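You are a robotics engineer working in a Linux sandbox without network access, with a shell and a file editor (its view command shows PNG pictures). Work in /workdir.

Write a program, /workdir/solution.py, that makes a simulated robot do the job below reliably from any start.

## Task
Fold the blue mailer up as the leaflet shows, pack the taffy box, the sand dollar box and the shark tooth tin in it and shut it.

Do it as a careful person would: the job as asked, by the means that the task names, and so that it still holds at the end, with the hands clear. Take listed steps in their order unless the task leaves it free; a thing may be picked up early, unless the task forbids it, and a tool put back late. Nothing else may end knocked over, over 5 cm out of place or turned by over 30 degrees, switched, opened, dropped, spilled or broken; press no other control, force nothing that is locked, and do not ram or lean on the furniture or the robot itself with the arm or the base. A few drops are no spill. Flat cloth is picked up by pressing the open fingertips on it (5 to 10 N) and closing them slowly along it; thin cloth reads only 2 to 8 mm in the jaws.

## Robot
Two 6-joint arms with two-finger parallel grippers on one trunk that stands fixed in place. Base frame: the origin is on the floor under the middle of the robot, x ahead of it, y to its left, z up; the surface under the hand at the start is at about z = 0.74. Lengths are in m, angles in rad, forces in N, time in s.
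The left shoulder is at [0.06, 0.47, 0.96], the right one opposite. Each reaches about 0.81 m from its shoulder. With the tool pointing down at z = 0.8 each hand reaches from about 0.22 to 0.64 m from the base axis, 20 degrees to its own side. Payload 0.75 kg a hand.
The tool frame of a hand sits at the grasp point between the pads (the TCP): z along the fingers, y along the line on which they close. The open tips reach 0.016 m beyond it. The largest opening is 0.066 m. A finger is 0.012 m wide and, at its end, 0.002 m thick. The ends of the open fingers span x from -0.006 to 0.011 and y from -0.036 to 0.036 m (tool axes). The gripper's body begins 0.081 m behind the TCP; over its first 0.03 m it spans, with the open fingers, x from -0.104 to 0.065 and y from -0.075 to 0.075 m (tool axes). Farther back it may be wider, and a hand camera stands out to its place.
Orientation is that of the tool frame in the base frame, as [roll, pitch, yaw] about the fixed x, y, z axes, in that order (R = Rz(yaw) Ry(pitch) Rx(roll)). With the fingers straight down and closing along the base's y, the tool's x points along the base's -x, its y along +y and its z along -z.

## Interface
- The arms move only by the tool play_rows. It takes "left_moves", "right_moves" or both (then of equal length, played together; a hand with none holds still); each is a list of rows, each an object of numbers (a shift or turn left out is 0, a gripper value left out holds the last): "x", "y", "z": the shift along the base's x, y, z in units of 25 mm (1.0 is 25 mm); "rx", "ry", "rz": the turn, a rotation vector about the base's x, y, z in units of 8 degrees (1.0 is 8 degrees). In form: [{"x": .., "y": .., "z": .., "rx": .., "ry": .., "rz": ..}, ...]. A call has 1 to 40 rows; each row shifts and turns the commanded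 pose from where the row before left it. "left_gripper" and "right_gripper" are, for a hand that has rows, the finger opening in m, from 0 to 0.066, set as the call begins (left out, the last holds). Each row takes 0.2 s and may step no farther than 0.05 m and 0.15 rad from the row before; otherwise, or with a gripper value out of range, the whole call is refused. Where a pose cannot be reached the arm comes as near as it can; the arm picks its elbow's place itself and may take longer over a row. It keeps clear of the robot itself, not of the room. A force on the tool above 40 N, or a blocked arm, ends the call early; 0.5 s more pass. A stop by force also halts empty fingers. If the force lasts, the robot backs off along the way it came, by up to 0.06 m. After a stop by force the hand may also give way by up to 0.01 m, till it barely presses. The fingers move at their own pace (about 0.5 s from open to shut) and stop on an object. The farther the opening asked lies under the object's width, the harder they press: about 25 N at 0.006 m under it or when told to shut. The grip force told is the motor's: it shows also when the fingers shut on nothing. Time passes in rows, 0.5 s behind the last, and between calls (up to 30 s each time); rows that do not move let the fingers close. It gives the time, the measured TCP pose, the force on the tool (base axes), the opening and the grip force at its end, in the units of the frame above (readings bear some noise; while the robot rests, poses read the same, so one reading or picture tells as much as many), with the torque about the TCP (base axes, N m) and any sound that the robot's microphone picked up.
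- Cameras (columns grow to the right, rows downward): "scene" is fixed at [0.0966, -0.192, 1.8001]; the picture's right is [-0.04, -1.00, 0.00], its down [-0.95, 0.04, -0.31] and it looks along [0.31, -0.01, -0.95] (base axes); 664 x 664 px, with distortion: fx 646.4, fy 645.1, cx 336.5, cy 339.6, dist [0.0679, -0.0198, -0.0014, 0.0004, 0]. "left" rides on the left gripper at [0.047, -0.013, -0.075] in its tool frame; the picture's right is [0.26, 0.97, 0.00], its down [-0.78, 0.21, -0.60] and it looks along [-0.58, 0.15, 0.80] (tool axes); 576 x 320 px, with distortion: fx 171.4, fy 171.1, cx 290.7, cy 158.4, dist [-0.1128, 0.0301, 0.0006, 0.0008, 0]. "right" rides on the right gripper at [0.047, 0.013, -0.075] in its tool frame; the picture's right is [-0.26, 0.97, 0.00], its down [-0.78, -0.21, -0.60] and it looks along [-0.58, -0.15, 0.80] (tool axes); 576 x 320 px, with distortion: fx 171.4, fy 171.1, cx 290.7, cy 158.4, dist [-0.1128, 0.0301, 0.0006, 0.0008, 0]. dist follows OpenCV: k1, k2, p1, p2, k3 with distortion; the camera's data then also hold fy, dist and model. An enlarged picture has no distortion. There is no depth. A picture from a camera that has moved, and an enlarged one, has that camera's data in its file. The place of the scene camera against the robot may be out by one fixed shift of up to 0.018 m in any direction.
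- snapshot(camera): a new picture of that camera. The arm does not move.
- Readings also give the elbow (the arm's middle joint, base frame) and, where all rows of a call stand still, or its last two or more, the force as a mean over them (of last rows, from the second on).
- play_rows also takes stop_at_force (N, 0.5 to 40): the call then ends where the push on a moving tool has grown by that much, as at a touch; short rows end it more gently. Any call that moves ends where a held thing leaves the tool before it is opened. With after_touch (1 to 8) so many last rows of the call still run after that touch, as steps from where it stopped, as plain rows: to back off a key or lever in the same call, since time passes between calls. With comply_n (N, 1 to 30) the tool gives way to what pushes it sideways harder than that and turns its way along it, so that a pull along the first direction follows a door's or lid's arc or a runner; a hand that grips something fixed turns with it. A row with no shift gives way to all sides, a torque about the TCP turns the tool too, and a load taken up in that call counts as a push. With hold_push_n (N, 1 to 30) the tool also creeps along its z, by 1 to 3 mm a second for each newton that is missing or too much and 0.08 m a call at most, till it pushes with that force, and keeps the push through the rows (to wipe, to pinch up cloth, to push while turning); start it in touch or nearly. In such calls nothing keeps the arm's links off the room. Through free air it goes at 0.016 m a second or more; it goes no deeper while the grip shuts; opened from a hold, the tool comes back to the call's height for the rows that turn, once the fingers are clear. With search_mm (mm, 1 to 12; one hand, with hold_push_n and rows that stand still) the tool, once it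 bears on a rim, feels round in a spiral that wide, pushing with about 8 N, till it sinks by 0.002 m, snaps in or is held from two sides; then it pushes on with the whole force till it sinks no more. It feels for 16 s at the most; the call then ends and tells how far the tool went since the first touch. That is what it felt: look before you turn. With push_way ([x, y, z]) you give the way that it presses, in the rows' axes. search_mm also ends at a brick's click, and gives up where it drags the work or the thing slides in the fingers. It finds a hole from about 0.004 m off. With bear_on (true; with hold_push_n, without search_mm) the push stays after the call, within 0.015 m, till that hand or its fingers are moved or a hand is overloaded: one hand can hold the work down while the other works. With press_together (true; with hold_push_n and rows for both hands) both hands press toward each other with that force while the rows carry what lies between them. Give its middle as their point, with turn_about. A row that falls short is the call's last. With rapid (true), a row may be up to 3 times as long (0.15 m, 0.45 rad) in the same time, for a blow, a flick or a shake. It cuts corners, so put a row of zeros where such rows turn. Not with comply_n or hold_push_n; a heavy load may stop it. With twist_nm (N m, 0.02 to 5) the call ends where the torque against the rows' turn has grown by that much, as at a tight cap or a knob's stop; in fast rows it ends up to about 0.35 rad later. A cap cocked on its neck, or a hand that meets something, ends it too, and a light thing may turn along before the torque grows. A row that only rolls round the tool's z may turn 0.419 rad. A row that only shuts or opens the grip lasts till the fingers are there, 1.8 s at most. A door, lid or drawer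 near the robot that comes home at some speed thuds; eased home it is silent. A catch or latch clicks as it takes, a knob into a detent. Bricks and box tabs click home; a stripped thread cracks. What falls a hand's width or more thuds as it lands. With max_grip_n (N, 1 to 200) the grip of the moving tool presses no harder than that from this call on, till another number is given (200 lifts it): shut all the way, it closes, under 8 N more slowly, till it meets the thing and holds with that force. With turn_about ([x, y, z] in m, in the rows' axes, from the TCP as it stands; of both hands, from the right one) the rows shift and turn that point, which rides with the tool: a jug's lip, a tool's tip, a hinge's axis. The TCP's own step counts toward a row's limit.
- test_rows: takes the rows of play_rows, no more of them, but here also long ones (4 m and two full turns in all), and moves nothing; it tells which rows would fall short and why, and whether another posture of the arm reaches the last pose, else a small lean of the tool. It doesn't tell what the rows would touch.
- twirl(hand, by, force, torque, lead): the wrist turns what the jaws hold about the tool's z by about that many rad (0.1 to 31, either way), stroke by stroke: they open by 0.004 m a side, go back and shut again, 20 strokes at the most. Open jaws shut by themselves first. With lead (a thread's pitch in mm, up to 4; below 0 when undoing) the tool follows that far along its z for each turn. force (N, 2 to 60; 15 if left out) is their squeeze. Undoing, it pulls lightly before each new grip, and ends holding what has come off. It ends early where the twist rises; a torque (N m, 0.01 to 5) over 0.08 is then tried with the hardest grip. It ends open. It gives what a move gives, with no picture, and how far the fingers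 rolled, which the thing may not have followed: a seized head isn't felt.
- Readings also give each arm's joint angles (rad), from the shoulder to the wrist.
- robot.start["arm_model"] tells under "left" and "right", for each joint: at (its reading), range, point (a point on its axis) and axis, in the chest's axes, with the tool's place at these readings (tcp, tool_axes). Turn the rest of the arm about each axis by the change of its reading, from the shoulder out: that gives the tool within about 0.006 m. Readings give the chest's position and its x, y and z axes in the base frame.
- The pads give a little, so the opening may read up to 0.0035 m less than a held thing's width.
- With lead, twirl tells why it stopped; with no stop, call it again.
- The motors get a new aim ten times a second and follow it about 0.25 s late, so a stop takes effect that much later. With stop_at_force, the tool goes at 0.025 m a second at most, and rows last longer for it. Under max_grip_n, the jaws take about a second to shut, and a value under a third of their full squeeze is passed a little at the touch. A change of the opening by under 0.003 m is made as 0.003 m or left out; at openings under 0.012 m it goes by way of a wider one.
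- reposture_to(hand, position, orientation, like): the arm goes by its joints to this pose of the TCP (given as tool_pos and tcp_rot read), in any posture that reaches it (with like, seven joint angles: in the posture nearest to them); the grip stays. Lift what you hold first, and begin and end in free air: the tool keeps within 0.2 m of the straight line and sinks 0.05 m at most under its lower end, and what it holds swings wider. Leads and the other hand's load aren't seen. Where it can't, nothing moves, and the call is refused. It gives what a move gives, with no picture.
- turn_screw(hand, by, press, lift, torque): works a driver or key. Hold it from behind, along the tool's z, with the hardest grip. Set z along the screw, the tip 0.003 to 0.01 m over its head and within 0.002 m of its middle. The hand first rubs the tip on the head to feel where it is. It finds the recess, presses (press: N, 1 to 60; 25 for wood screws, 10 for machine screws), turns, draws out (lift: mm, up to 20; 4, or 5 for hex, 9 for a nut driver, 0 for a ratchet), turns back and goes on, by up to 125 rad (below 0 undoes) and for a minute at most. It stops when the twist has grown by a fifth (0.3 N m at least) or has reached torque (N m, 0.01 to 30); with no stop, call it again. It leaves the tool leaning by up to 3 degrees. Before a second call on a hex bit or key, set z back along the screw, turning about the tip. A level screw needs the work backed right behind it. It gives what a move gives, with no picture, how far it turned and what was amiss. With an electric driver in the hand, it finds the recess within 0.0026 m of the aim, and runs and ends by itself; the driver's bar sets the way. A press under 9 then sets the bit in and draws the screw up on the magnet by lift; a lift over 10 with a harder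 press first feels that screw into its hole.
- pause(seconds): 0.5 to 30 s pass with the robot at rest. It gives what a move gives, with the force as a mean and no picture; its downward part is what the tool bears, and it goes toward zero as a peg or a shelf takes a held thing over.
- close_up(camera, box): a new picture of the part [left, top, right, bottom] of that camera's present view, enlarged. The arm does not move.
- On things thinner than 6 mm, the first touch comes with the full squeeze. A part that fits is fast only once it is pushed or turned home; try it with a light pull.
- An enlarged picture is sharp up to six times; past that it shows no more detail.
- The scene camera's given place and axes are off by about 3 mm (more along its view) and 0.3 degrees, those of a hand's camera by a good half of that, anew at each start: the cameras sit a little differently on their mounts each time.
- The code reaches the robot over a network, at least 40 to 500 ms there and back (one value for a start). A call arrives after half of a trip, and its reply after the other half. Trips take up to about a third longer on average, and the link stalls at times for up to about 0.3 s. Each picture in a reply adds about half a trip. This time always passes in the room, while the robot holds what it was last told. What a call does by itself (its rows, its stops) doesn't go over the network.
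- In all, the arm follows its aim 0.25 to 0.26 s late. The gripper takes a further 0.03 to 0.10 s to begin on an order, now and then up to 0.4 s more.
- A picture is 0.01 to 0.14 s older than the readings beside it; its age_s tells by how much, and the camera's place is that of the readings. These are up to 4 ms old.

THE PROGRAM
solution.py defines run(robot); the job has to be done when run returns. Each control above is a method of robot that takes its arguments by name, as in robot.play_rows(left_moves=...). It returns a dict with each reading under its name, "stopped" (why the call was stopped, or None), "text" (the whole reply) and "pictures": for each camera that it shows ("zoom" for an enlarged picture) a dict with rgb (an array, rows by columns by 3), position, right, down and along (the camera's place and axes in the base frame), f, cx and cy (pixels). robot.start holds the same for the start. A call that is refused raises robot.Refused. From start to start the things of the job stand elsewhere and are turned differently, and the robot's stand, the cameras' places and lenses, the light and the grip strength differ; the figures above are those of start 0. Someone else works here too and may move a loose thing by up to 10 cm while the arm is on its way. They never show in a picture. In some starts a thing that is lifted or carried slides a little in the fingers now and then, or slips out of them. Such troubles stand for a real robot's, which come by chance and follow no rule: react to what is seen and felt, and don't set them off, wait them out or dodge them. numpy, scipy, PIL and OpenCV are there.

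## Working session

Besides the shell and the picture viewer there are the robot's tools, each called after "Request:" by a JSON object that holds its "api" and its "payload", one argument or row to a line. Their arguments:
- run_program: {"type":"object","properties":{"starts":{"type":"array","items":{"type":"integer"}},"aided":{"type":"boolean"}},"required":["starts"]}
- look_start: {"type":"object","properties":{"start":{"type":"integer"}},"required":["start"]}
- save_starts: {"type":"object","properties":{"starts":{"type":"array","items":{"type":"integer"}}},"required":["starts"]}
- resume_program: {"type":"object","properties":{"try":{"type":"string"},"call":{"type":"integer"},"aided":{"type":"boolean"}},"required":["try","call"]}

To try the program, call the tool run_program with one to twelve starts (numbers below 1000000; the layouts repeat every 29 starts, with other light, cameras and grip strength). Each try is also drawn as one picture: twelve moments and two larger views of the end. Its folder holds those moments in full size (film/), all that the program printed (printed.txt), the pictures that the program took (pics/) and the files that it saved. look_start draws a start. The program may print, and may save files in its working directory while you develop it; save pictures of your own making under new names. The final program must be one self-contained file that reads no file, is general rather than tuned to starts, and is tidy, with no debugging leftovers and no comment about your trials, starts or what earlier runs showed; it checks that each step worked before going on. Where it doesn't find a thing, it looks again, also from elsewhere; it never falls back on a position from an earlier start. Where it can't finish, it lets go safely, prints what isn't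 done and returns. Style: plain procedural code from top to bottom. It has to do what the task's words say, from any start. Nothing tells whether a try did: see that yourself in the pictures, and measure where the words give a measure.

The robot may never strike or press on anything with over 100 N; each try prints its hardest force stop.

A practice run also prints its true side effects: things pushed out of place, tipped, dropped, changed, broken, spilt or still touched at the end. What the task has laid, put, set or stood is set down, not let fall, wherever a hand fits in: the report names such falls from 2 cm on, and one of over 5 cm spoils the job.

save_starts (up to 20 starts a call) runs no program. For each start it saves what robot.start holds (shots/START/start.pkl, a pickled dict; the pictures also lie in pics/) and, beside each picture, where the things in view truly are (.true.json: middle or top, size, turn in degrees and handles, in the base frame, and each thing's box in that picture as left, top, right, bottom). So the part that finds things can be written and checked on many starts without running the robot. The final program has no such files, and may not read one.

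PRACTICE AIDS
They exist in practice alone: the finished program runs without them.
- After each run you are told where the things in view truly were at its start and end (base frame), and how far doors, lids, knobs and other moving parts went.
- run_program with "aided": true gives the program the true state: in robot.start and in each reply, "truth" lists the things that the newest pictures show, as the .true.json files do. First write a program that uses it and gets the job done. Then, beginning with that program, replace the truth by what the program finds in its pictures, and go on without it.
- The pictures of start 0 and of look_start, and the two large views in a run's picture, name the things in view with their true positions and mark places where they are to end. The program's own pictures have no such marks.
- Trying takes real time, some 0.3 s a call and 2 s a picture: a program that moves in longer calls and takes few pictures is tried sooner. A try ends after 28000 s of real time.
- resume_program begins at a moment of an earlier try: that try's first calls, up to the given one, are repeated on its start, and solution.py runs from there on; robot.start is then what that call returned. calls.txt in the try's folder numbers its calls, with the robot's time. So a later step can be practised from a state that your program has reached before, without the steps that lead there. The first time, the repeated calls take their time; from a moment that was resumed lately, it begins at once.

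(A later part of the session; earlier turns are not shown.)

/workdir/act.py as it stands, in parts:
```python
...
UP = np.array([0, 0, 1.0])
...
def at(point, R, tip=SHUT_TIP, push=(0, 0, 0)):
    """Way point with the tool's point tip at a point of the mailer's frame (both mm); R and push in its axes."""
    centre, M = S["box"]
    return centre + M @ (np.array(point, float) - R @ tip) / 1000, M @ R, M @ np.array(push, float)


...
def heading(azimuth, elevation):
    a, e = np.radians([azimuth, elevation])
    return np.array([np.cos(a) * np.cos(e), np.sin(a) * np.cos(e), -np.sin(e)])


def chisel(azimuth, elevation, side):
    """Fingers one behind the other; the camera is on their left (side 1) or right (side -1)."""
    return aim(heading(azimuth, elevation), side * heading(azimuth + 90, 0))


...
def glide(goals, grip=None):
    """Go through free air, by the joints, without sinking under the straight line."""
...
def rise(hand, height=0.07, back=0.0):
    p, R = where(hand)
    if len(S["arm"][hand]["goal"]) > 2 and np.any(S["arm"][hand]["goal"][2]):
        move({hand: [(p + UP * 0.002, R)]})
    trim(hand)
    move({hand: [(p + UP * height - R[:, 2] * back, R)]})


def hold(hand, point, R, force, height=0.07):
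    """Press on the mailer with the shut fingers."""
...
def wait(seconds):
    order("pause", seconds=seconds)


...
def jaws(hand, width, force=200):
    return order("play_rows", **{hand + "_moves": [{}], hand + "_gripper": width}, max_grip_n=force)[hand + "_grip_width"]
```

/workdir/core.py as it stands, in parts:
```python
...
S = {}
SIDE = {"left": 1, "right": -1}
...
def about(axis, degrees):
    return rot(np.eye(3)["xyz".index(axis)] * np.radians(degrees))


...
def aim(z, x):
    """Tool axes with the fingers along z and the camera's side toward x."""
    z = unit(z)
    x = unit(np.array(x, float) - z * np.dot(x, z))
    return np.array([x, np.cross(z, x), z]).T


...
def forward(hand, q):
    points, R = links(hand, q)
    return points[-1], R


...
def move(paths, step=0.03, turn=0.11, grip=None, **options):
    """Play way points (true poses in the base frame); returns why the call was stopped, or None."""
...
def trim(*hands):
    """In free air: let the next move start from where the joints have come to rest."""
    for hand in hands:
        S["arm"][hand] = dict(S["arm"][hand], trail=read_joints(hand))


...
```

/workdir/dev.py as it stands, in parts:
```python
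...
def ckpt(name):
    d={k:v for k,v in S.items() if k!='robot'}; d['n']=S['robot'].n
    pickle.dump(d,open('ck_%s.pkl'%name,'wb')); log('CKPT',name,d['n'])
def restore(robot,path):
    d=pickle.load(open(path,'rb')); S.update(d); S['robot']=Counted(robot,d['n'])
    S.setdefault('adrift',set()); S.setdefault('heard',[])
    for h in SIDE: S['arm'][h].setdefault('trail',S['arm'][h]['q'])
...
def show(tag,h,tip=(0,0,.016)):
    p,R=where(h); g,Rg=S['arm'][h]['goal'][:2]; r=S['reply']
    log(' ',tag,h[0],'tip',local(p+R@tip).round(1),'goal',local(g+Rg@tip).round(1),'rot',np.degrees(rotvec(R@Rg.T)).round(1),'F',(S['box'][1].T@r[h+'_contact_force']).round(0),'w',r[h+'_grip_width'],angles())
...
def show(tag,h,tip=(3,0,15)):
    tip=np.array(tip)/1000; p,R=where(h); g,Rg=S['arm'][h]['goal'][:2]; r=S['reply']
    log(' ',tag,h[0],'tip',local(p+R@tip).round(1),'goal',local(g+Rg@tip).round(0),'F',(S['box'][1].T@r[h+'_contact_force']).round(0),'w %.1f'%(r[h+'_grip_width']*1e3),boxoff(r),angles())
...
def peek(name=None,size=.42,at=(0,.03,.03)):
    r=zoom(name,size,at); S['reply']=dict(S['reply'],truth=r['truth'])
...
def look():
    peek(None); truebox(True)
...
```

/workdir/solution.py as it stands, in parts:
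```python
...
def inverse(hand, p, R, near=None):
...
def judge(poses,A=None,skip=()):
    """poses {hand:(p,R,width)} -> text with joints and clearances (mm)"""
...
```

```bash
cd /workdir; ./V 2 500 | cut -c1-180 | grep -v roll
```

```text
  hard [84.  -1.1 20.2] F [ 1. -3.  8.] w 8.2 f 33 O 89.9 T 71.1 I 109.1 ears 89.5 89.5 sum 270.1 box(0 -1 2 y0 t0)
  push [83.8 -1.2 19.9] F [-2.  1. 28.] w 8.2 f 33 O 89.9 T 71.6 I 108.6 ears 89.5 89.5 sum 270.1 box(0 -1 2 y0 t0)
  TEXT 244 heard: click
  eased [84.2 -1.3 19.1] F [ 3. -0. 26.] w 8.5 f 20 O 89.7 T 80.2 I 100.1 ears 89.5 89.4 sum 270.0 box(0 -1 2 y0 t0)
  open [81.8  0.6 20.7] F [ 6. -4. -0.] w 24.5 f 0 O 89.6 T 80.9 I 98.3 ears 89.4 89.4 sum 268.8 box(-2 1 2 y0 t0)
  off r tip [85.3 -1.5 97.8] goal [ 85.   0. 100.] F [-1.  0. -7.] w 39.5 box(-2 1 2 y0 t0) B=88 F=89 Lid=-22 Tuck=1.2 lFE=90 rBE=89 rFE=89 rI=98 rO=90 rT=81 rW=1.4
None box d(-2 1 2) yaw 0 tilt 0 B=88 F=89 Lid=-22 lFE=90 rBE=89 rFE=89 rI=98 rO=90 rT=81 rW=1
CKPT S1 248
None box d(0 0 1) yaw 0 tilt 0 B=88 F=89 lBE=83 lFE=90 rBE=89 rFE=89 rI=98 rO=90 rT=81
  pried l tip [-188.5  -21.7   45.6] goal [-192.  -22.   43.] F [-7. -2. -3.] w 65.9 box(1 -0 1 y-1 t0) B=88 F=89 lFE=90 lI=34 lT=15 rBE=89 rFE=89 rI=98 rO=90 rT=81
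  let go l tip [-221.7  -22.8   26.7] goal [-223.  -22.   25.] F [2. 2. 5.] w 65.9 box(1 -0 1 y-1 t0) B=88 F=89 lFE=90 lI=14 lT=1.0 rBE=89 rFE=89 rI=98 rO=90 rT=81
  under l tip [-194.3  -23.7    5.4] goal [-197.  -22.    4.] F [-3. -4.  4.] w 36.0 box(1 -0 1 y-1 t0) B=88 F=89 lFE=90 lI=14 lT=1.0 rBE=89 rFE=89 rI=98 rO=90 rT=81
  up l tip [-74.2 -24.5 102. ] goal [-76. -22. 101.] F [-8. -6.  3.] w 36.0 box(1 -0 1 y-1 t0) B=88 F=89 lFE=90 lI=26 lO=84 lT=9.8 rBE=89 rFE=89 rI=98 rO=90 rT=81
  o85 l tip [-95.4  -1.4  83.7] goal [-97.   0.  81.] F [-7. -7.  4.] w 47.8 box(1 -0 1 y-1 t0) B=88 F=89 lBE=88 lFE=90 lI=17 lO=81 lT=4.0 rBE=89 rFE=89 rI=98 rO=90
CKPT Ol 265
CKPT Rl 275
  pinch l tip [-81.3  -2.7  23. ] goal [-85.   0.  18.] F [ 2. -2.  9.] w 17.8 box(-1 -2 1 y-1 t0) B=88 F=89 Lid=-22 lBE=89 lFE=89 lI=85 lO=90 lT=82 rT=81 rW=1.4
  hard [-82.2  -1.1  22.6] F [3. 1. 8.] w 8.5 f 17 O 89.9 T 71.0 I 109.1 ears 89.5 89.5 sum 270.0 box(2 -0 2 y-1 t0)
  TEXT 278 heard: click
  push [-82.6  -1.2  21.6] F [ 0. -2. 25.] w 8.6 f 17 O 89.6 T 81.6 I 98.8 ears 89.4 89.5 sum 270.0 box(2 -0 3 y-1 t1)
  eased [-82.6  -1.3  21.2] F [ 2.  1. 27.] w 8.5 f 24 O 89.6 T 83.4 I 97.1 ears 89.4 89.4 sum 270.1 box(2 -0 2 y-1 t0)
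  open [-81.7   2.   22.9] F [-1. -1. -0.] w 24.5 f 0 O 89.5 T 83.5 I 95.7 ears 89.4 89.4 sum 268.7 box(2 2 1 y-1 t0)
  off l tip [-85.2  -1.   99.7] goal [-85.   0. 100.] F [-1. -1. -7.] w 40.5 box(2 2 1 y-1 t0) Lid=-22 lBE=89 lFE=89 lI=96 lO=90 lT=84 rFE=89 rI=98 rT=81 rW=1.4
side box d(2 2 1) yaw -1 tilt 0 F=89 Lid=-22 lBE=89 lFE=89 lI=96 lO=90 lT=84 rFE=89 rI=98 rT=81 rW=1
CKPT S2 283
```

```bash
cd /workdir
cat > lid.py <<'E'


LID_HINGE = np.array([0, 52.5, 59.5])


def spoke(degrees):
    """Direction in the mailer's frame, counted from backward over upward to forward."""
    return np.array([0, np.cos(np.radians(degrees)), np.sin(np.radians(degrees))])


def hold_floor(hand):
    s = SIDE[hand]
    hold(hand, (20 * s, -8, 3), about("x", 8) @ chisel(90 - 90 * s, 70, s), 17, 0.085)


def crease_tuck(hand, lid):
    s = -SIDE[hand]

    def pose(u, lid, tuck, force=0):
        point = LID_HINGE + 99.6 * spoke(lid) + 22 * spoke(lid + tuck) + [u * s, 0, 0]
        return at(point, aim((-s, 0, 0), -spoke(lid + tuck)), push=-force * spoke(lid + 90))

    glide({hand: pose(150, lid, 0)}, grip={hand: 0.05})
    move({hand: [pose(80, lid, 0)]})
    trim(hand)
    move({hand: [pose(59, lid, 0)]}, step=0.01)
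    jaws(hand, 0); show('pinched', hand)
    move({hand: [pose(59, lid + min(b / 4, 4), b, min(b / 8, 2)) for b in range(0, 121, 10)]}); show('rolled', hand)
    wait(2)
    move({hand: [pose(59, lid + 2, b) for b in range(110, 59, -10)]}); show('back', hand)
    jaws(hand, 0.02)
    move({hand: [pose(130, lid + 2, 60)]}); show('off', hand)


def fold_wing(hand, lid):
    s = -SIDE[hand]
    u = np.array([s, 0, 0])

    def pose(wing, force, tilt, d=33):
        w, normal = np.radians(wing), spoke(lid + tilt + 90)
        along, across = np.cos(w) * u + np.sin(w) * normal, np.cos(w) * normal - np.sin(w) * u
        R = about("x", 10) @ chisel(90 + 90 * s + s * np.interp(wing, (0, 90, 165), (15, 0, -20)), 28, s)
        point = LID_HINGE + 77 * u + 39 * spoke(lid + tilt) + d * along - (2 + 4 * abs(np.cos(w))) * across
        return at(point, R, push=force * across)

    glide({hand: pose(-20, 0, -10, 100)}, grip={hand: 0})
    move({hand: [pose(-25, 0, 0, 40)]})
    trim(hand)
    for a in ((0, 1, 0), (18, 5, 10), (40, 5, 9), (65, 5, 6), (90, 5, 1), (110, 5, -5), (130, 5, -12), (150, 6, -18), (166, 7, -22)):
        move({hand: [pose(*a)]}, step=0.012); show('wing%d'%a[0], hand)
    wait(4); show('held', hand)
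    move({hand: [pose(*a) for a in ((145, 3, -15), (120, 1, -8), (95, 0, -3), (70, 0, 0), (50, 0, 0, 70))]}, step=0.02); show('off', hand)


def hold_wall(hand):
    s = -SIDE[hand]
    R = aim(heading(90 + 90 * s, 42), -UP)
    pose = lambda w, force=0: at((85 * s, 0, w), R, (8, 0, 15), -force * UP)
    glide({hand: pose(120)}, grip={hand: 0.056})
    move({hand: [pose(69)]})
    trim(hand)
    move({hand: [pose(61, force) for force in (0, 3, 7, 12, 17)]}, step=0.004)
    show('holding', hand, (8, 0, 15))


def on_lid(s, lid, force, reach=82, gap=4):
    R = about("x", np.interp(lid, (60, 170), (-10, 5))) @ chisel(90 + 90 * s + s * np.interp(lid, (60, 150), (25, 0)),
                                                                 np.interp(lid, (60, 170), (25, 55)), s)
    normal = spoke(lid + 90)
    return at(LID_HINGE + reach * spoke(lid) - gap * normal + [35 * s, 0, 0], R, push=force * normal)


def lower_lid(hand, lid):
    s = -SIDE[hand]
    p, R, _ = on_lid(s, lid - 14, 0)
    glide({hand: (p - 0.12 * R[:, 2], R)}, grip={hand: 0})
    move({hand: [(p, R)]})
    for part in ((lid, 80, 95), (105, 112, 120), (130, 145), (160, 172)):
        move({hand: [on_lid(s, b, 3) for b in part]}, step=0.015); show('lid%d'%part[-1], hand)
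    wait(5)
    move({hand: [on_lid(s, b, 0) for b in (160, 145, 130, 112)]}, step=0.02); show('up', hand)


def tuck_in(hand, lid, tuck):
    s = -SIDE[hand]

    def pose(lid, tuck, force, drag=0):
        along, across = spoke(lid + tuck), spoke(lid + tuck + 90)
        R = chisel(90 + 45 * s, np.interp(lid + tuck, (190, 260), (55, 40)), s)
        point = LID_HINGE + 99.6 * spoke(lid) + 37 * along - 4 * across + [-15 * s, 0, 0]
        return at(point, R, push=force * across - drag * along)

    glide({hand: pose(lid - 16, tuck, 0)})
    move({hand: [pose(lid - 6, tuck, 0)]})
    trim(hand)
    for a in ((lid, tuck, 0.5), (137, 72, 3, 1.5), (139, 88, 5, 1), (141, 102, 6.5), (143, 116, 7.5), (150, 116, 7.5, -1), (157, 114, 7, -2)):
        move({hand: [pose(*a)]}, step=0.012); show('tuck%d/%d'%a[:2], hand)
    p, R, _ = pose(157, 104, 0)
    move({hand: [pose(157, 106, 3, -2), (p, R), (p - 0.03 * R[:, 2], R)]}, step=0.012); show('let go', hand)


def press_lid(hand):
    s = -SIDE[hand]
    rise(hand, 0.08)
    glide({hand: on_lid(s, 135, 0)})
    for part in ((150, 160), (170,), (178,), (182,)):
        move({hand: [on_lid(s, b, 5, gap=3) for b in part]}, step=0.012); show('lid%d'%part[-1], hand)
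    wait(6)
    rise(hand, 0.08); show('off', hand)
E
cat > e19.py <<'E'
def lidangle():
    look(); A=S['tang']; return A.get('B',89)+A.get('Lid',-25)
def run(robot):
    restore(robot,'/workdir/runs/046_start219/ck_S2.pkl'); S['reply']=robot.start
    S['dryA']=dict(F=89,B=89,Lid=-22,rO=90,rT=90,rI=90,lO=90,lT=90,lI=90,lFE=90,rFE=90,lBE=90,rBE=90)
    glide({'right':at((230,0,170),chisel(180,45,1))})
    hold_floor('left'); crease_tuck('right',lidangle()); ckpt('K')
    S['dryA'].update(Tuck=60,rW=90)
    fold_wing('right',lidangle()); rise('left',.11); glide({'left':at((-230,0,170),chisel(0,45,-1))}); rise('right',.06)
    S['dryA'].update(lW=90)
    hold_floor('right'); fold_wing('left',lidangle()); rise('right',.12); peek('wings',.35,(0,.03,.08)); ckpt('Wg')
    S['dryA'].update(Lid=-28)
    glide({'right':at((200,-20,150),chisel(180,60,1))})
    hold_wall('right'); lid=lidangle(); ckpt('H'); S['dryA'].update(Lid=60,Tuck=100)
    lower_lid('left',lid); peek('low',.35,(0,0,.08)); lid=lidangle(); ckpt('Lo')
    tuck_in('left',lid if lid>100 else 130,S['tang'].get('Tuck',58)); peek('in',.35,(0,0,.08)); ckpt('In')
    S['dryA'].update(Lid=90,Tuck=90)
    press_lid('left'); rise('right'); wait(10); peek('end',.35,(0,0,.05))
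E
./mk core.py dev.py see.py geo.py act.py items.py fold.py lid.py e19.py; python3 dry.py
```

```text
10 ['crease_tuck:880', 'order:164'] {'r q6': -244}
11 ['crease_tuck:882', 'order:164'] {'r q6': -177}
12 ['jaws:576', 'order:164'] {'r q6': -177}
13 ['crease_tuck:884', 'order:164'] {'r q6': -180}
14 ['glide:524', 'order:164'] {'r q6': -173}
26 ['rise:534', 'order:164'] {'l box': (3, 'rail/lI')}
45 ['rise:534', 'order:164'] {'r box': (3, 'rail/rI')}
61 ['tuck_in:949', 'order:164'] {'l xmin': 172}
62 ['tuck_in:949', 'order:164'] {'l xmin': 168, 'l q6': -172}
63 ['tuck_in:949', 'order:164'] {'l q6': -195, 'l xmin': 168}
64 ['tuck_in:949', 'order:164'] {'l q6': -215, 'l xmin': 170}
65 ['tuck_in:949', 'order:164'] {'l q6': -221, 'l xmin': 166}
66 ['tuck_in:949', 'order:164'] {'l q6': -225, 'l xmin': 164}
67 ['tuck_in:951', 'order:164'] {'l q6': -223, 'l xmin': 141}
68 ['rise:536', 'order:164'] {'l q6': -185, 'l xmin': 140}
69 ['glide:524', 'order:164'] {'l q6': -171, 'l xmin': 176}
dry: calls 77 time 187
```

```bash
cd /workdir; cat > /tmp/q.py <<'E'
exec(open('/workdir/solution.py').read())
S['box']=(np.array([.38,0,.74]),about('z',-90))
for h in SIDE:
  s=-SIDE[h]
  for sg in (1,-1):
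    print(h,sg,[np.degrees(inverse(h,*at(LID_HINGE+99.6*spoke(67)+22*spoke(67+b)+[60*s,0,0],aim((-s,0,0),sg*spoke(67+b)))[:2])[3:]).round().astype(int).tolist() for b in (0,60,120)])
h='left'; s=-1
for az in (45,30,20):
  for el in (40,55):
    for name,R in (('side+',chisel(90+(90-az)*s,el,s)),('side-',chisel(90+(90-az)*s,el,-s)),('camdown',aim(heading(90+(90-az)*s,el),-UP))):
        p=at((15,-45,70),R)
        print(az,el,name,judge({h:(p[0],p[1],0)},dict(F=89,B=89,Lid=60,Tuck=114,rO=90,rT=90,rI=90,lO=90,lT=90,lI=90,lFE=90,rFE=90,lBE=90,rBE=90,lW=90,rW=90),skip=('Tuck',)))
E
python3 /tmp/q.py
```

```text
left 1 [[-109, 73, -64], [-110, 74, 0], [-112, 74, 63]]
left -1 [[-108, 73, 116], [-111, 73, 180], [-112, 74, -116]]
right 1 [[109, 73, 64], [110, 74, 0], [112, 74, -63]]
right -1 [[108, 73, -116], [111, 73, -180], [112, 74, 116]]
45 40 side+ l q=[-66  32 109 118  18 136] reach 0.400 low 74 xmin 165 box 7 f-/F
45 40 side- l q=[-67  33 108 116  19 -42] reach 0.402 low 74 xmin 160 box 8 f+/Lid
45 40 camdown l q=[ -67   32  108  116   18 -131] reach 0.403 low 78 xmin 163 box 5 f+/F
45 55 side+ l q=[ -64   32   98   35   19 -140] reach 0.440 low 106 xmin 194 box 3 f-/Lid
45 55 side- l q=[-65  33  98  36  20  39] reach 0.442 low 106 xmin 190 box 3 f+/Lid
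45 55 camdown l q=[-65  33  97  34  20 -49] reach 0.443 low 106 xmin 193 box 3 f+/Lid
30 40 side+ l q=[-60  32 110 179  12  91] reach 0.393 low 74 xmin 205 box 4 f-/Lid
30 40 side- l q=[-61  32 110 176  12 -87] reach 0.393 low 74 xmin 182 box 4 cam/Lid
30 40 camdown l q=[ -61   31  110  178   11 -178] reach 0.395 low 78 xmin 200 box 4 f+/Lid
30 55 side+ l q=[-60  32  99   0  14 -91] reach 0.435 low 106 xmin 226 box -0 f-/Lid
30 55 side- l q=[-61  32  99   2  14  87] reach 0.435 low 106 xmin 193 box -0 f+/Lid
30 55 camdown l q=[-61  32  99   1  14  -2] reach 0.438 low 106 xmin 222 box -1 f+/Lid
20 40 side+ l q=[ -56   32  109 -134   15   54] reach 0.397 low 74 xmin 236 box 0 f-/Lid
20 40 side- l q=[ -57   32  110 -137   15 -124] reach 0.396 low 74 xmin 193 box -3 cam/Lid
20 40 camdown l q=[ -57   32  109 -134   14  144] reach 0.398 low 78 xmin 226 box -0 f+/Lid
20 55 side+ l q=[-57  32  99 -26  16 -54] reach 0.438 low 106 xmin 251 box -2 f-/Lid
20 55 side- l q=[-58  32  99 -25  16 124] reach 0.437 low 106 xmin 201 box -2 f+/Lid
20 55 camdown l q=[-58  32  98 -25  17  34] reach 0.440 low 106 xmin 232 box -3 f+/Lid
```

```bash
cd /workdir; python3 - <<'E'
s=open('lid.py').read()
s=s.replace("aim((-s, 0, 0), -spoke(lid + tuck))","aim((-s, 0, 0), spoke(lid + tuck))")
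s=s.replace("R = chisel(90 + 45 * s, np.interp(lid + tuck, (190, 260), (55, 40)), s)","R = chisel(90 + 45 * s, 42, -s)")
s=s.replace("(p - 0.03 * R[:, 2], R)]","(p - 0.015 * R[:, 2], R)]")
open('lid.py','w').write(s)
E
./mk core.py dev.py see.py geo.py act.py items.py fold.py lid.py e19.py; python3 dry.py
```

```text
26 ['rise:534', 'order:164'] {'l box': (3, 'rail/lI')}
45 ['rise:534', 'order:164'] {'r box': (3, 'rail/rI')}
59 ['tuck_in:946', 'order:164'] {'l xmin': 165}
60 ['tuck_in:949', 'order:164'] {'l xmin': 157}
61 ['tuck_in:949', 'order:164'] {'l xmin': 151}
62 ['tuck_in:949', 'order:164'] {'l xmin': 156}
63 ['tuck_in:949', 'order:164'] {'l xmin': 163}
64 ['tuck_in:949', 'order:164'] {'l xmin': 170}
65 ['tuck_in:949', 'order:164'] {'l xmin': 166}
66 ['tuck_in:949', 'order:164'] {'l xmin': 163}
67 ['tuck_in:951', 'order:164'] {'l xmin': 149}
68 ['rise:536', 'order:164'] {'l xmin': 148}
69 ['glide:524', 'order:164'] {'l xmin': 173}
dry: calls 77 time 184
```

```bash
cd /workdir; sed -i 's/R = chisel(90 + 45 \* s, 42, -s)/R = aim(heading(90 + 50 * s, 42), -UP)/' lid.py; ./mk core.py dev.py see.py geo.py act.py items.py fold.py lid.py e19.py; python3 dry.py
```

```text
26 ['rise:534', 'order:164'] {'l box': (3, 'rail/lI')}
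45 ['rise:534', 'order:164'] {'r box': (3, 'rail/rI')}
58 ['glide:524', 'order:164'] {'l q5~0': 9}
59 ['tuck_in:946', 'order:164'] {'l q5~0': 9, 'l xmin': 179}
60 ['tuck_in:949', 'order:164'] {'l q5~0': 10, 'l xmin': 170}
61 ['tuck_in:949', 'order:164'] {'l q5~0': 10, 'l xmin': 164}
62 ['tuck_in:949', 'order:164'] {'l q5~0': 10, 'l xmin': 170}
63 ['tuck_in:949', 'order:164'] {'l q5~0': 9, 'l xmin': 176}
64 ['tuck_in:949', 'order:164'] {'l q5~0': 9}
65 ['tuck_in:949', 'order:164'] {'l q5~0': 10, 'l xmin': 179}
66 ['tuck_in:949', 'order:164'] {'l xmin': 176}
67 ['tuck_in:951', 'order:164'] {'l xmin': 163}
68 ['rise:536', 'order:164'] {'l q5~0': 11, 'l xmin': 162}
69 ['glide:524', 'order:164'] {'l xmin': 177}
dry: calls 77 time 183
```

Request:
{"api": "resume_program", "payload": {
  "try": "046_start219",
  "call": 283,
  "aided": true
}}

```text
start 219: the program ran to its end; ended at 707 s after 93 calls; force stops 0; side effects: none; picture: runs/047_start219/film.png
truly, at the start (base frame, m): blue mailer middle [0.371, -0.011, 0.741], turned -85.0 degrees; taffy box middle [0.487, 0.23, 0.748], turned 107.0 degrees; blue mailer inside top [0.375, -0.011, 0.743], turned -85.0 degrees; sand dollar box middle [0.391, -0.309, 0.748], turned -140.0 degrees; shark tooth tin middle [0.523, -0.211, 0.748], turned 101.0 degrees; blue mailer left wall top middle [0.359, 0.138, 0.741], turned to -0.0 degrees (shut 90.0, open 0.0); blue mailer left outer wall middle [0.362, 0.106, 0.741], turned to -0.0 degrees (shut 90.0, open 0.0); blue mailer left back ear middle [0.441, 0.103, 0.741], turned to 0.0 degrees (shut 90.0, open 0.0); blue mailer left inner wall middle [0.356, 0.17, 0.741], turned to -0.0 degrees (shut 90.0, open 0.0); blue mailer left front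 ear middle [0.284, 0.089, 0.741], turned to -0.0 degrees (shut 90.0, open 0.0); blue mailer left lid wing middle [0.522, 0.1, 0.741], turned to 0.0 degrees (shut 90.0, open 0.0); blue mailer back wall middle [0.452, -0.004, 0.741], turned to -0.0 degrees (shut 90.0, open 0.0); blue mailer front wall middle [0.292, -0.018, 0.741], turned to 0.0 degrees (shut 90.0, open 0.0); blue mailer lid middle [0.53, 0.002, 0.741], turned to -0.0 degrees (shut 90.0, open 0.0); blue mailer right front ear middle [0.302, -0.125, 0.741], turned to -0.0 degrees (shut 90.0, open 0.0); blue mailer right wall top middle [0.384, -0.16, 0.741], turned to -0.0 degrees (shut 90.0, open 0.0)
truly, at the end (base frame, m): blue mailer middle [0.344, 0.014, 0.741], turned -73.0 degrees; blue mailer inside top [0.348, 0.015, 0.743], turned -73.0 degrees; sand dollar box middle [0.343, -0.431, 0.748], turned -180.0 degrees; shark tooth tin middle [0.462, -0.433, 0.748], turned 75.0 degrees; blue mailer right lid wing middle [0.371, -0.055, 0.83], turned to 99.9 degrees (shut 90.0, open 0.0); blue mailer tuck flap middle [0.317, 0.005, 0.878], turned to 66.3 degrees (shut 90.0, open 0.0); blue mailer right wall top middle [0.369, -0.068, 0.8], turned to 87.6 degrees (shut 90.0, open 0.0); blue mailer right outer wall middle [0.37, -0.071, 0.771], turned to 89.5 degrees (shut 90.0, open 0.0); blue mailer right inner wall middle [0.368, -0.064, 0.772], turned to 91.6 degrees (shut 90.0, open 0.0); blue mailer right front ear middle [0.341, -0.076, 0.769], turned to 89.4 degrees (shut 90.0, open 0.0); blue mailer left lid wing middle [0.329, 0.086, 0.83], turned to 100.0 degrees (shut 90.0, open 0.0); blue mailer right back ear middle [0.396, -0.06, 0.769], turned to 89.4 degrees (shut 90.0, open 0.0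); blue mailer lid middle [0.367, 0.02, 0.841], turned to 33.0 degrees (shut 90.0, open 0.0); blue mailer left wall top middle [0.32, 0.095, 0.799], turned to 94.7 degrees (shut 90.0, open 0.0); blue mailer front wall middle [0.295, -0.001, 0.77], turned to 89.5 degrees (shut 90.0, open 0.0); blue mailer left front ear middle [0.292, 0.087, 0.769], turned to 89.4 degrees (shut 90.0, open 0.0)
truly, parts that move: blue mailer left wall top turns from 90 (shut) to 0 (open) degrees: -0 at the start, -0 to 98.4 on the way, 94.7 at the end; blue mailer left outer wall turns from 90 (shut) to 0 (open) degrees: -0 at the start, -0 to 90.4 on the way, 89.5 at the end; blue mailer left back ear turns from 90 (shut) to 0 (open) degrees: 0 at the start, 0 to 90.1 on the way, 89.5 at the end; blue mailer left inner wall turns from 90 (shut) to 0 (open) degrees: -0 at the start, -0 to 109.1 on the way, 84.6 at the end; blue mailer left front ear turns from 90 (shut) to 0 (open) degrees: -0 at the start, -0 to 90.1 on the way, 89.4 at the end; blue mailer left lid wing turns from 90 (shut) to 0 (open) degrees: 0 at the start, 0 to 172 on the way, 100 at the end; blue mailer back wall turns from 90 (shut) to 0 (open) degrees: -0 at the start, -0 to 91.3 on the way, 91.1 at the end; blue mailer front wall turns from 90 (shut) to 0 (open) degrees: 0 at the start, 0 to 89.5 on the way, 89.5 at the end
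```

```bash
cd /workdir; ./V 2 450 | sed -E 's/ [lr](FE|BE|I|O|T)=[-0-9.]+//g' | cut -c1-170
```

```text
None box d(2 2 2) yaw -1 tilt 0 B=89 F=89
  pinched r tip [ 60.5 105.5 166.8] goal [ 59. 106. 169.] F [ 4. -7.  4.] w 1.8 box(-0 -2 2 y0 t0) B=89 F=89 rW=1.4
  rolled r tip [ 59.7  68.1 148.9] goal [ 59.  68. 149.] F [ 2. -5.  6.] w 1.8 box(-0 -1 2 y0 t0) B=89 F=89 Lid=-22 Tuck=118 rW=-25
  back r tip [ 59.7  78.5 167.4] goal [ 59.  80. 168.] F [ 1. -2. -6.] w 1.8 box(-0 -1 2 y0 t0) B=89 F=89 Lid=-23 Tuck=60 rW=-11
  off r tip [131.9  79.9 165.3] goal [130.  80. 168.] F [-3. 10. -9.] w 19.8 box(-0 -1 2 y0 t0) B=89 F=89 rW=-11
CKPT K 298
None box d(-0 -1 2) yaw 0 tilt 0 B=89 F=89 rW=-11
  wing0 r tip [114.1  74.9  89.6] goal [110.  75.  92.] F [-5. 13. -8.] w 0.0 box(-0 -1 2 y0 t0) B=90 F=89
  wing18 r tip [110.6  50.6  95.8] goal [110.  58.  98.] F [-4. 13. -8.] w 0.0 box(-0 -1 2 y0 t0) B=91 F=89 rW=24
  wing40 r tip [104.   39.9  99.4] goal [106.  47. 102.] F [-2. 13. -8.] w 0.0 box(-0 -1 2 y0 t0) B=91 F=89 rW=44
  wing65 r tip [ 92.1  33.3 105.2] goal [ 94.  39. 106.] F [-2. 10. -9.] w 0.0 box(-0 -1 2 y0 t0) B=91 F=89 rW=66
  wing90 r tip [ 78.1  35.9 108.3] goal [ 79.  39. 109.] F [-2. 10. -8.] w 0.0 box(-0 -1 2 y0 t0) B=91 F=89 Lid=-20 rW=89
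  wing110 r tip [ 71.   45.3 109. ] goal [ 69.  45. 109.] F [-2.  9. -8.] w 0.0 box(-0 -1 1 y0 t0) B=91 F=89 Lid=-26 rW=105
  wing130 r tip [ 62.5  53.6 104.9] goal [ 59.  54. 108.] F [ 4. -1.  4.] w 0.0 box(-1 -1 1 y0 t0) B=90 F=89 Lid=-33 rW=126
  wing150 r tip [56.4 66.5 97.8] goal [ 51.  64. 102.] F [ 8. -8.  6.] w 0.0 box(-1 -1 1 y0 t0) B=89 F=89 Lid=-38 Tuck=60 rW=155
  wing166 r tip [53.3 74.  89.3] goal [46. 72. 96.] F [ 6. -8.  7.] w 0.0 box(-1 -1 1 y0 t0) B=88 F=89 Lid=-45 rW=172
  held r tip [53.2 74.8 88.8] goal [46. 72. 96.] F [ 5. -6.  6.] w 0.0 box(-1 -1 1 y0 t0) B=87 F=89 Lid=-45 rW=172
  off r tip [127.9  23.4 114.6] goal [125.  24. 117.] F [-5.  8. -8.] w 0.0 box(-1 -1 1 y0 t0) B=89 F=89 rW=100
None box d(-2 -1 2) yaw 0 tilt 1 B=89 F=89
  wing0 l tip [-112.2   75.3   89.2] goal [-110.   75.   92.] F [ 3. 13. -7.] w 0.0 box(-0 -1 2 y0 t0) B=89 F=89 lW=2.6
  wing18 l tip [-109.5   53.6   95.2] goal [-110.   59.   98.] F [ 1. 13. -8.] w 0.0 box(-0 -1 2 y0 t1) B=90 F=89 lW=22
  wing40 l tip [-101.6   40.7  100.3] goal [-106.   47.  102.] F [ 4. 12. -9.] w 0.0 box(-0 -1 2 y0 t0) B=90 F=89 lW=46
  wing65 l tip [-90.3  34.2 106.3] goal [-94.  39. 106.] F [ 2. 11. -8.] w 0.0 box(-0 -1 2 y0 t0) B=90 F=89 lW=68
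  wing90 l tip [-77.  37. 109.] goal [-79.  39. 109.] F [ 3. 11. -7.] w 0.0 box(-0 -1 2 y0 t0) B=90 F=89 Lid=-21 lW=91
  wing110 l tip [-68.8  45.1 109.3] goal [-69.  45. 109.] F [ 3.  9. -8.] w 0.0 box(-0 -1 2 y0 t0) B=90 F=89 Lid=-28 lW=110
  wing130 l tip [-57.9  53.  106.1] goal [-59.  54. 108.] F [-2. -1.  4.] w 0.0 box(-0 -1 2 y0 t0) B=90 F=89 Lid=-34 lW=134
  wing150 l tip [-52.   64.3  98.7] goal [-51.  64. 102.] F [-8. -8.  7.] w 0.0 box(-0 -1 2 y0 t0) B=90 F=89 Lid=-39 lW=161
  wing166 l tip [-50.5  74.   90.4] goal [-46.  72.  96.] F [-7. -8.  7.] w 0.0 box(-0 -1 2 y0 t0) B=89 F=89 Lid=-48 lW=172
  held l tip [-50.2  75.4  90.2] goal [-46.  72.  96.] F [-6. -7.  6.] w 0.0 box(1 -1 2 y0 t0) B=88 F=90 Lid=-48 lW=172
  off l tip [-125.    23.8  115.8] goal [-125.   24.  117.] F [ 6. 10. -7.] w 0.0 box(1 -1 2 y0 t0) B=88 F=90 lW=100
wings box d(1 -1 2) yaw 0 tilt 0 B=89 F=90 Lid=-27 Tuck=60 lW=100 rW=100
CKPT Wg 336
  holding r tip [90.1 -1.4 56.9] goal [85. -0. 61.] F [-1.  4. 22.] w 55.8 box(1 -1 2 y0 t0) F=90 lW=100 rW=100
None box d(1 -1 2) yaw 0 tilt 0 F=90 lW=100 rW=100
CKPT H 341
  lid95 l tip [-33.9  43.2 137.5] goal [-35.  49. 142.] F [ 8. 14. -6.] w 0.0 box(-4 -6 2 y4 t0) B=91 F=90 Lid=3.7 Tuck=60 lW=100 rW=100
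  lid120 l tip [-32.7   5.5 127.9] goal [-35.  15. 133.] F [ 8. 11. -6.] w 0.0 box(-12 -41 2 y23 t0) B=91 F=90 Lid=3.5 Tuck=60 lW=100 rW=100
  lid145 l tip [-35.8 -18.8 103.8] goal [-35. -12. 110.] F [ 9. 10. -6.] w 0.0 box(-0 -63 2 y20 t0) B=91 Lid=3.8 Tuck=60 lW=100 rW=100
  lid172 l tip [-36.3 -29.9  74. ] goal [-35. -28.  75.] F [-1.  0.  8.] w 0.0 box(6 -77 1 y25 t0) B=91 Lid=6.6 Tuck=61 lW=100 rW=100
  up l tip [-37.   25.4 134.9] goal [-35.  25. 137.] F [ -6. -10.   1.] w 0.0 box(7 -78 2 y24 t0) B=91 F=90 Lid=3.4 Tuck=61 lW=100 rW=100
low box d(7 -78 2) yaw 24 tilt 0 B=91 F=90 Lid=3 Tuck=61 lW=100 rW=100
None box d(7 -78 2) yaw 24 tilt 0 B=91 F=90 Lid=3 Tuck=61 lW=100 rW=100
CKPT Lo 351
  tuck130/61 l tip [ 17.2 -47.9 135.7] goal [ 15. -49. 133.] F [-3.  2.  5.] w 0.0 box(12 -38 1 y12 t0) B=91 Lid=41 Tuck=61 lW=100 rW=100
  tuck137/72 l tip [ 12.9 -45.3 111.5] goal [ 15. -55. 113.] F [ 2. -2.  6.] w 0.0 box(12 -38 1 y13 t0) F=90 Lid=52 Tuck=61 lW=100 rW=100
  tuck139/88 l tip [ 12.6 -33.9  99.5] goal [ 15. -51. 101.] F [ 1. -2.  7.] w 0.0 box(11 -37 1 y13 t0) B=91 Lid=55 Tuck=58 lW=100 rW=100
  tuck141/102 l tip [ 12.8 -23.1  91.4] goal [ 15. -45.  91.] F [ 3. -1.  8.] w 0.0 box(11 -36 1 y13 t0) B=91 Lid=56 Tuck=54 lW=100 rW=100
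  tuck143/116 l tip [ 13.2 -18.   86.3] goal [ 15. -38.  84.] F [ 1. -4.  9.] w 0.0 box(11 -34 1 y12 t0) B=91 Lid=59 Tuck=45 lW=100 rW=100
  SHORT call 359 left  row 1 (row 1: the arm would meet the robot's body; short by 0.008 m and 0.0 rad)
  tuck150/116 l tip [ 13.8 -17.4  85.8] goal [ 14. -17.  86.] F [-2. -2. 12.] w 0.0 box(11 -34 1 y12 t0) B=91 Lid=60 Tuck=43 lW=100 rW=100
  SHORT call 360 left  row 1 (row 1: the arm would meet the robot's body; short by 0.005 m and 0.0 rad)
  tuck157/114 l tip [ 13.8 -17.4  85.7] goal [ 14. -17.  86.] F [-3. -1. 13.] w 0.0 box(11 -34 1 y12 t0) B=91 Lid=60 Tuck=42 lW=100 rW=100
  SHORT call 361 left  row 1 (row 1: the arm would meet the robot's body; short by 0.009 m and 0.017 rad)
  let go l tip [ 13.8 -17.4  85.8] goal [ 14. -17.  86.] F [-3. -2. 11.] w 0.0 box(12 -33 1 y12 t0) B=91 Lid=60 Tuck=42 lW=100 rW=100
in box d(12 -33 1) yaw 12 tilt 0 B=91 Lid=60 Tuck=42 lW=100 rW=100
CKPT In 362
  lid160 l tip [-38.9 -27.4  83. ] goal [-35. -24.  90.] F [-8.  2.  2.] w 0.0 box(1 48 1 y-7 t0) F=90 Tuck=66 lW=100 rW=100
  lid170 l tip [-39.9 -28.8  69.4] goal [-35. -28.  77.] F [-8.  2.  3.] w 0.0 box(1 48 1 y-7 t0) F=90 Tuck=66 lW=100 rW=100
  lid178 l tip [-39.3 -27.8  58.8] goal [-35. -29.  65.] F [-1. -1.  4.] w 0.0 box(1 48 1 y-7 t0) F=90 Tuck=66 lW=100 rW=100
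  lid182 l tip [-39.  -28.6  53.1] goal [-35. -30.  60.] F [-1. -1.  4.] w 0.0 box(1 48 1 y-7 t0) F=90 lW=100 rW=100
  off l tip [-40.5 -29.5 130.1] goal [-40. -29. 132.] F [-1.  0. -7.] w 0.0 box(1 48 1 y-7 t0) F=90 Lid=33 Tuck=66 lW=100 rW=100
end box d(1 48 1) yaw -7 tilt 0 F=90 Lid=33 Tuck=66 lW=100 rW=100
```

```bash
cd /workdir; python3 - <<'E'
s=open('lid.py').read()
a=s.index('def hold_wall'); b=s.index('def on_lid')
s=s[:a]+'''def hold_wall(hand):
    """Press on a side wall with one fingertip; the other lies against its outer face."""
    s = -SIDE[hand]
    R, tip = about("x", 8) @ chisel(90 + 90 * s, 45, s), (3, s * 4.5, 15.5)
    pose = lambda u, w, force=0: at((u * s, 0, w), R, tip, (-0.08 * force * s, 0, -force))
    glide({hand: pose(110, 110)}, grip={hand: 0.009})
    move({hand: [pose(98, 66)]})
    trim(hand)
    move({hand: [pose(90, 64), pose(82, 64)] + [pose(82, 61, force) for force in (0, 3, 7, 12, 18)]}, step=0.004)
    show('holding', hand, tip)


'''+s[b:]
s=s.replace("gap * normal + [35 * s, 0, 0]","gap * normal + [-10 * s, 0, 0]")
s=s.replace("(166, 7, -22)","(160, 5, -20)").replace("wait(4); show('held', hand)","wait(3); show('held', hand)")
open('lid.py','w').write(s)
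E
cat > e19.py <<'E'
def lidangle():
    look(); A=S['tang']; return A.get('B',89)+A.get('Lid',-25)
def run(robot):
    restore(robot,'/workdir/runs/047_start219/ck_Wg.pkl'); S['reply']=robot.start
    S['dryA']=dict(F=89,B=89,Lid=-27,Tuck=60,lW=100,rW=100,rO=90,rT=90,rI=90,lO=90,lT=90,lI=90,lFE=90,rFE=90,lBE=90,rBE=90)
    glide({'right':at((200,-20,150),chisel(180,60,1))}); look()
    hold_wall('right'); lid=lidangle(); ckpt('H'); S['dryA'].update(Lid=60,Tuck=100)
    lower_lid('left',62); peek('low',.35,(0,0,.08)); lid=lidangle(); ckpt('Lo')
    tuck_in('left',lid if lid>100 else 130,S['tang'].get('Tuck',58)); peek('in',.35,(0,0,.08)); ckpt('In')
    S['dryA'].update(Lid=90,Tuck=90)
    press_lid('left'); rise('right'); wait(10); peek('end',.35,(0,0,.05))
E
./mk core.py dev.py see.py geo.py act.py items.py fold.py lid.py e19.py; python3 dry.py | grep -v tuck_in; python3 -c "
exec(open('solution.py').read())
R=chisel(180,45,1); print(R@[0,4.5,0])"
```

```text
5 ['glide:524', 'order:164'] {'l q2': 75, 'l reach': np.float64(0.606)}
6 ['lower_lid:930', 'order:164'] {'l q2': 75, 'l reach': np.float64(0.603)}
7 ['lower_lid:932', 'order:164'] {'l q2': 67, 'l reach': np.float64(0.595)}
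12 ['glide:524', 'order:164'] {'l q5~0': 8}
22 ['rise:536', 'order:164'] {'l q5~0': 10, 'l xmin': 163}
23 ['glide:524', 'order:164'] {'l xmin': 179}
dry: calls 31 time 79
[-3.182  0.     3.182]
```

```bash
cd /workdir; python3 - <<'E'
s=open('lid.py').read()
a=s.index('def on_lid'); b=s.index('def tuck_in')
s=s[:a]+'''def on_tuck(lid, tuck, radius, R, u, force=0, drag=0):
    along, across = spoke(lid + tuck), spoke(lid + tuck + 90)
    return at(LID_HINGE + 99.6 * spoke(lid) + radius * along - 4 * across + [u, 0, 0], R, push=force * across - drag * along)


def lower_lid(hand, lid, tuck):
    """Shut the lid with its tuck flap outside: the wings go in and the lid's crease takes a set."""
    s = -SIDE[hand]
    lean = lambda b: about("x", np.interp(b, (60, 160), (-25, 20))) @ chisel(90 + 90 * s, np.interp(b, (60, 120), (32, 60)), s)
    pose = lambda b, force: on_tuck(b, tuck, 13, lean(b), 0, force, -0.4 * force)
    p, R, _ = pose(lid - 10, 0)
    glide({hand: (p - 0.1 * R[:, 2], R)}, grip={hand: 0})
    move({hand: [(p, R)]})
    for part in ((lid, 80, 95), (105, 112, 120), (130, 145), (160, 172)):
        move({hand: [pose(b, 3) for b in part]}, step=0.015); show('lid%d'%part[-1], hand)
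    wait(5)
    move({hand: [pose(b, 0) for b in (160, 145, 130, 112)]}, step=0.02); show('up', hand)


'''+s[b:]
a=s.index('def tuck_in'); b=s.index('    glide({hand: pose(lid - 16')
s=s[:a]+'''def tuck_in(hand, lid, tuck):
    s = -SIDE[hand]
    R = aim(heading(90 + 45 * s, 46), -UP)
    pose = lambda lid, tuck, *push: on_tuck(lid, tuck, 37, R, -15 * s, *push)
'''+s[b:]
a=s.index('def press_lid')
s=s[:a]+'''def press_lid(hand):
    s = -SIDE[hand]
    R = chisel(90 + 90 * s, 65, s)
    pose = lambda b, force: at(LID_HINGE + 85 * spoke(b) - 2 * spoke(b + 90), R, push=force * spoke(b + 90))
    rise(hand, 0.08)
    glide({hand: pose(125, 0)})
    for part in ((150, 160), (170,), (178,), (182,)):
        move({hand: [pose(b, 5) for b in part]}, step=0.012); show('lid%d'%part[-1], hand)
    wait(6)
    rise(hand, 0.08); show('off', hand)
'''
open('lid.py','w').write(s)
E
sed -i "s/lower_lid('left',62)/lower_lid('left',62,60)/" e19.py; ./mk core.py dev.py see.py geo.py act.py items.py fold.py lid.py e19.py; python3 dry.py
```

```text
10 ['lower_lid:933', 'order:164'] {'l q5~0': 6}
11 ['lower_lid:935', 'order:164'] {'l q5~0': 10}
13 ['tuck_in:943', 'order:164'] {'l xmin': 176}
14 ['tuck_in:946', 'order:164'] {'l xmin': 168}
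15 ['tuck_in:946', 'order:164'] {'l xmin': 162}
16 ['tuck_in:946', 'order:164'] {'l xmin': 167}
17 ['tuck_in:946', 'order:164'] {'l xmin': 174}
19 ['tuck_in:946', 'order:164'] {'l xmin': 176}
20 ['tuck_in:946', 'order:164'] {'l xmin': 174}
21 ['tuck_in:948', 'order:164'] {'l q5~0': 7, 'l q4': 202, 'l q6': -197, 'l box': (-9, 'cam/lW'), 'l xmin': 160}
22 ['rise:536', 'order:164'] {'l xmin': 159}
23 ['glide:524', 'order:164'] {'l xmin': 173}
dry: calls 31 time 81
```

Request:
{"api": "resume_program", "payload": {
  "try": "047_start219",
  "call": 336,
  "aided": true
}}

```text
start 219: the program ran to its end; ended at 703 s after 41 calls; force stops 0; side effects: none; picture: runs/048_start219/film.png
truly, at the start (base frame, m): blue mailer middle [0.371, -0.011, 0.741], turned -85.0 degrees; taffy box middle [0.487, 0.23, 0.748], turned 107.0 degrees; blue mailer inside top [0.375, -0.011, 0.743], turned -85.0 degrees; sand dollar box middle [0.391, -0.309, 0.748], turned -140.0 degrees; shark tooth tin middle [0.523, -0.211, 0.748], turned 101.0 degrees; blue mailer left wall top middle [0.359, 0.138, 0.741], turned to -0.0 degrees (shut 90.0, open 0.0); blue mailer left outer wall middle [0.362, 0.106, 0.741], turned to -0.0 degrees (shut 90.0, open 0.0); blue mailer left back ear middle [0.441, 0.103, 0.741], turned to 0.0 degrees (shut 90.0, open 0.0); blue mailer left inner wall middle [0.356, 0.17, 0.741], turned to -0.0 degrees (shut 90.0, open 0.0); blue mailer left front ear middle [0.284, 0.089, 0.741], turned to -0.0 degrees (shut 90.0, open 0.0); blue mailer left lid wing middle [0.522, 0.1, 0.741], turned to 0.0 degrees (shut 90.0, open 0.0); blue mailer back wall middle [0.452, -0.004, 0.741], turned to -0.0 degrees (shut 90.0, open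 0.0); blue mailer front wall middle [0.292, -0.018, 0.741], turned to 0.0 degrees (shut 90.0, open 0.0); blue mailer lid middle [0.53, 0.002, 0.741], turned to -0.0 degrees (shut 90.0, open 0.0); blue mailer right front ear middle [0.302, -0.125, 0.741], turned to -0.0 degrees (shut 90.0, open 0.0); blue mailer right wall top middle [0.384, -0.16, 0.741], turned to -0.0 degrees (shut 90.0, open 0.0)
truly, at the end (base frame, m): blue mailer middle [0.393, 0.0, 0.742], turned -100.0 degrees; taffy box middle [0.42, 0.422, 0.748], turned 90.0 degrees; blue mailer inside top [0.397, -0.001, 0.744], turned -100.0 degrees; sand dollar box middle [0.343, -0.431, 0.748], turned -180.0 degrees; shark tooth tin middle [0.462, -0.433, 0.748], turned 75.0 degrees; blue mailer tuck flap middle [0.367, 0.004, 0.878], turned to 66.5 degrees (shut 90.0, open 0.0); blue mailer right lid wing middle [0.388, -0.074, 0.83], turned to 100.0 degrees (shut 90.0, open 0.0); blue mailer right wall top middle [0.379, -0.085, 0.8], turned to 88.4 degrees (shut 90.0, open 0.0); blue mailer lid middle [0.418, -0.005, 0.841], turned to 35.1 degrees (shut 90.0, open 0.0); blue mailer right outer wall middle [0.378, -0.088, 0.771], turned to 89.5 degrees (shut 90.0, open 0.0); blue mailer right inner wall middle [0.38, -0.081, 0.772], turned to 90.8 degrees (shut 90.0, open 0.0); blue mailer left lid wing middle [0.414, 0.07, 0.83], turned to 100.2 degrees (shut 90.0, open 0.0); blue mailer right front ear middle [0.35, -0.079, 0.77], turned to 89.4 degrees (shut 90.0, open 0.0); blue mailer front wall middle [0.343, 0.009, 0.772], turned to 89.7 degrees (shut 90.0, open 0.0); blue mailer left wall top middle [0.409, 0.083, 0.8], turned to 94.8 degrees (shut 90.0, open 0.0); blue mailer left front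 ear middle [0.38, 0.088, 0.77], turned to 89.4 degrees (shut 90.0, open 0.0)
truly, parts that move: blue mailer left wall top turns from 90 (shut) to 0 (open) degrees: -0 at the start, -0 to 95 on the way, 94.8 at the end; blue mailer left outer wall turns from 90 (shut) to 0 (open) degrees: -0 at the start, -0 to 89.5 on the way, 89.5 at the end; blue mailer left back ear turns from 90 (shut) to 0 (open) degrees: 0 at the start, 0 to 89.4 on the way, 89.4 at the end; blue mailer left inner wall turns from 90 (shut) to 0 (open) degrees: -0 at the start, -0 to 95.7 on the way, 84.5 at the end; blue mailer left front ear turns from 90 (shut) to 0 (open) degrees: -0 at the start, -0 to 89.4 on the way, 89.4 at the end; blue mailer left lid wing turns from 90 (shut) to 0 (open) degrees: 0 at the start, 0 to 172 on the way, 100.2 at the end; blue mailer back wall turns from 90 (shut) to 0 (open) degrees: -0 at the start, -0 to 91.3 on the way, 89.3 at the end; blue mailer front wall turns from 90 (shut) to 0 (open) degrees: 0 at the start, 0 to 89.7 on the way, 89.7 at the end
```

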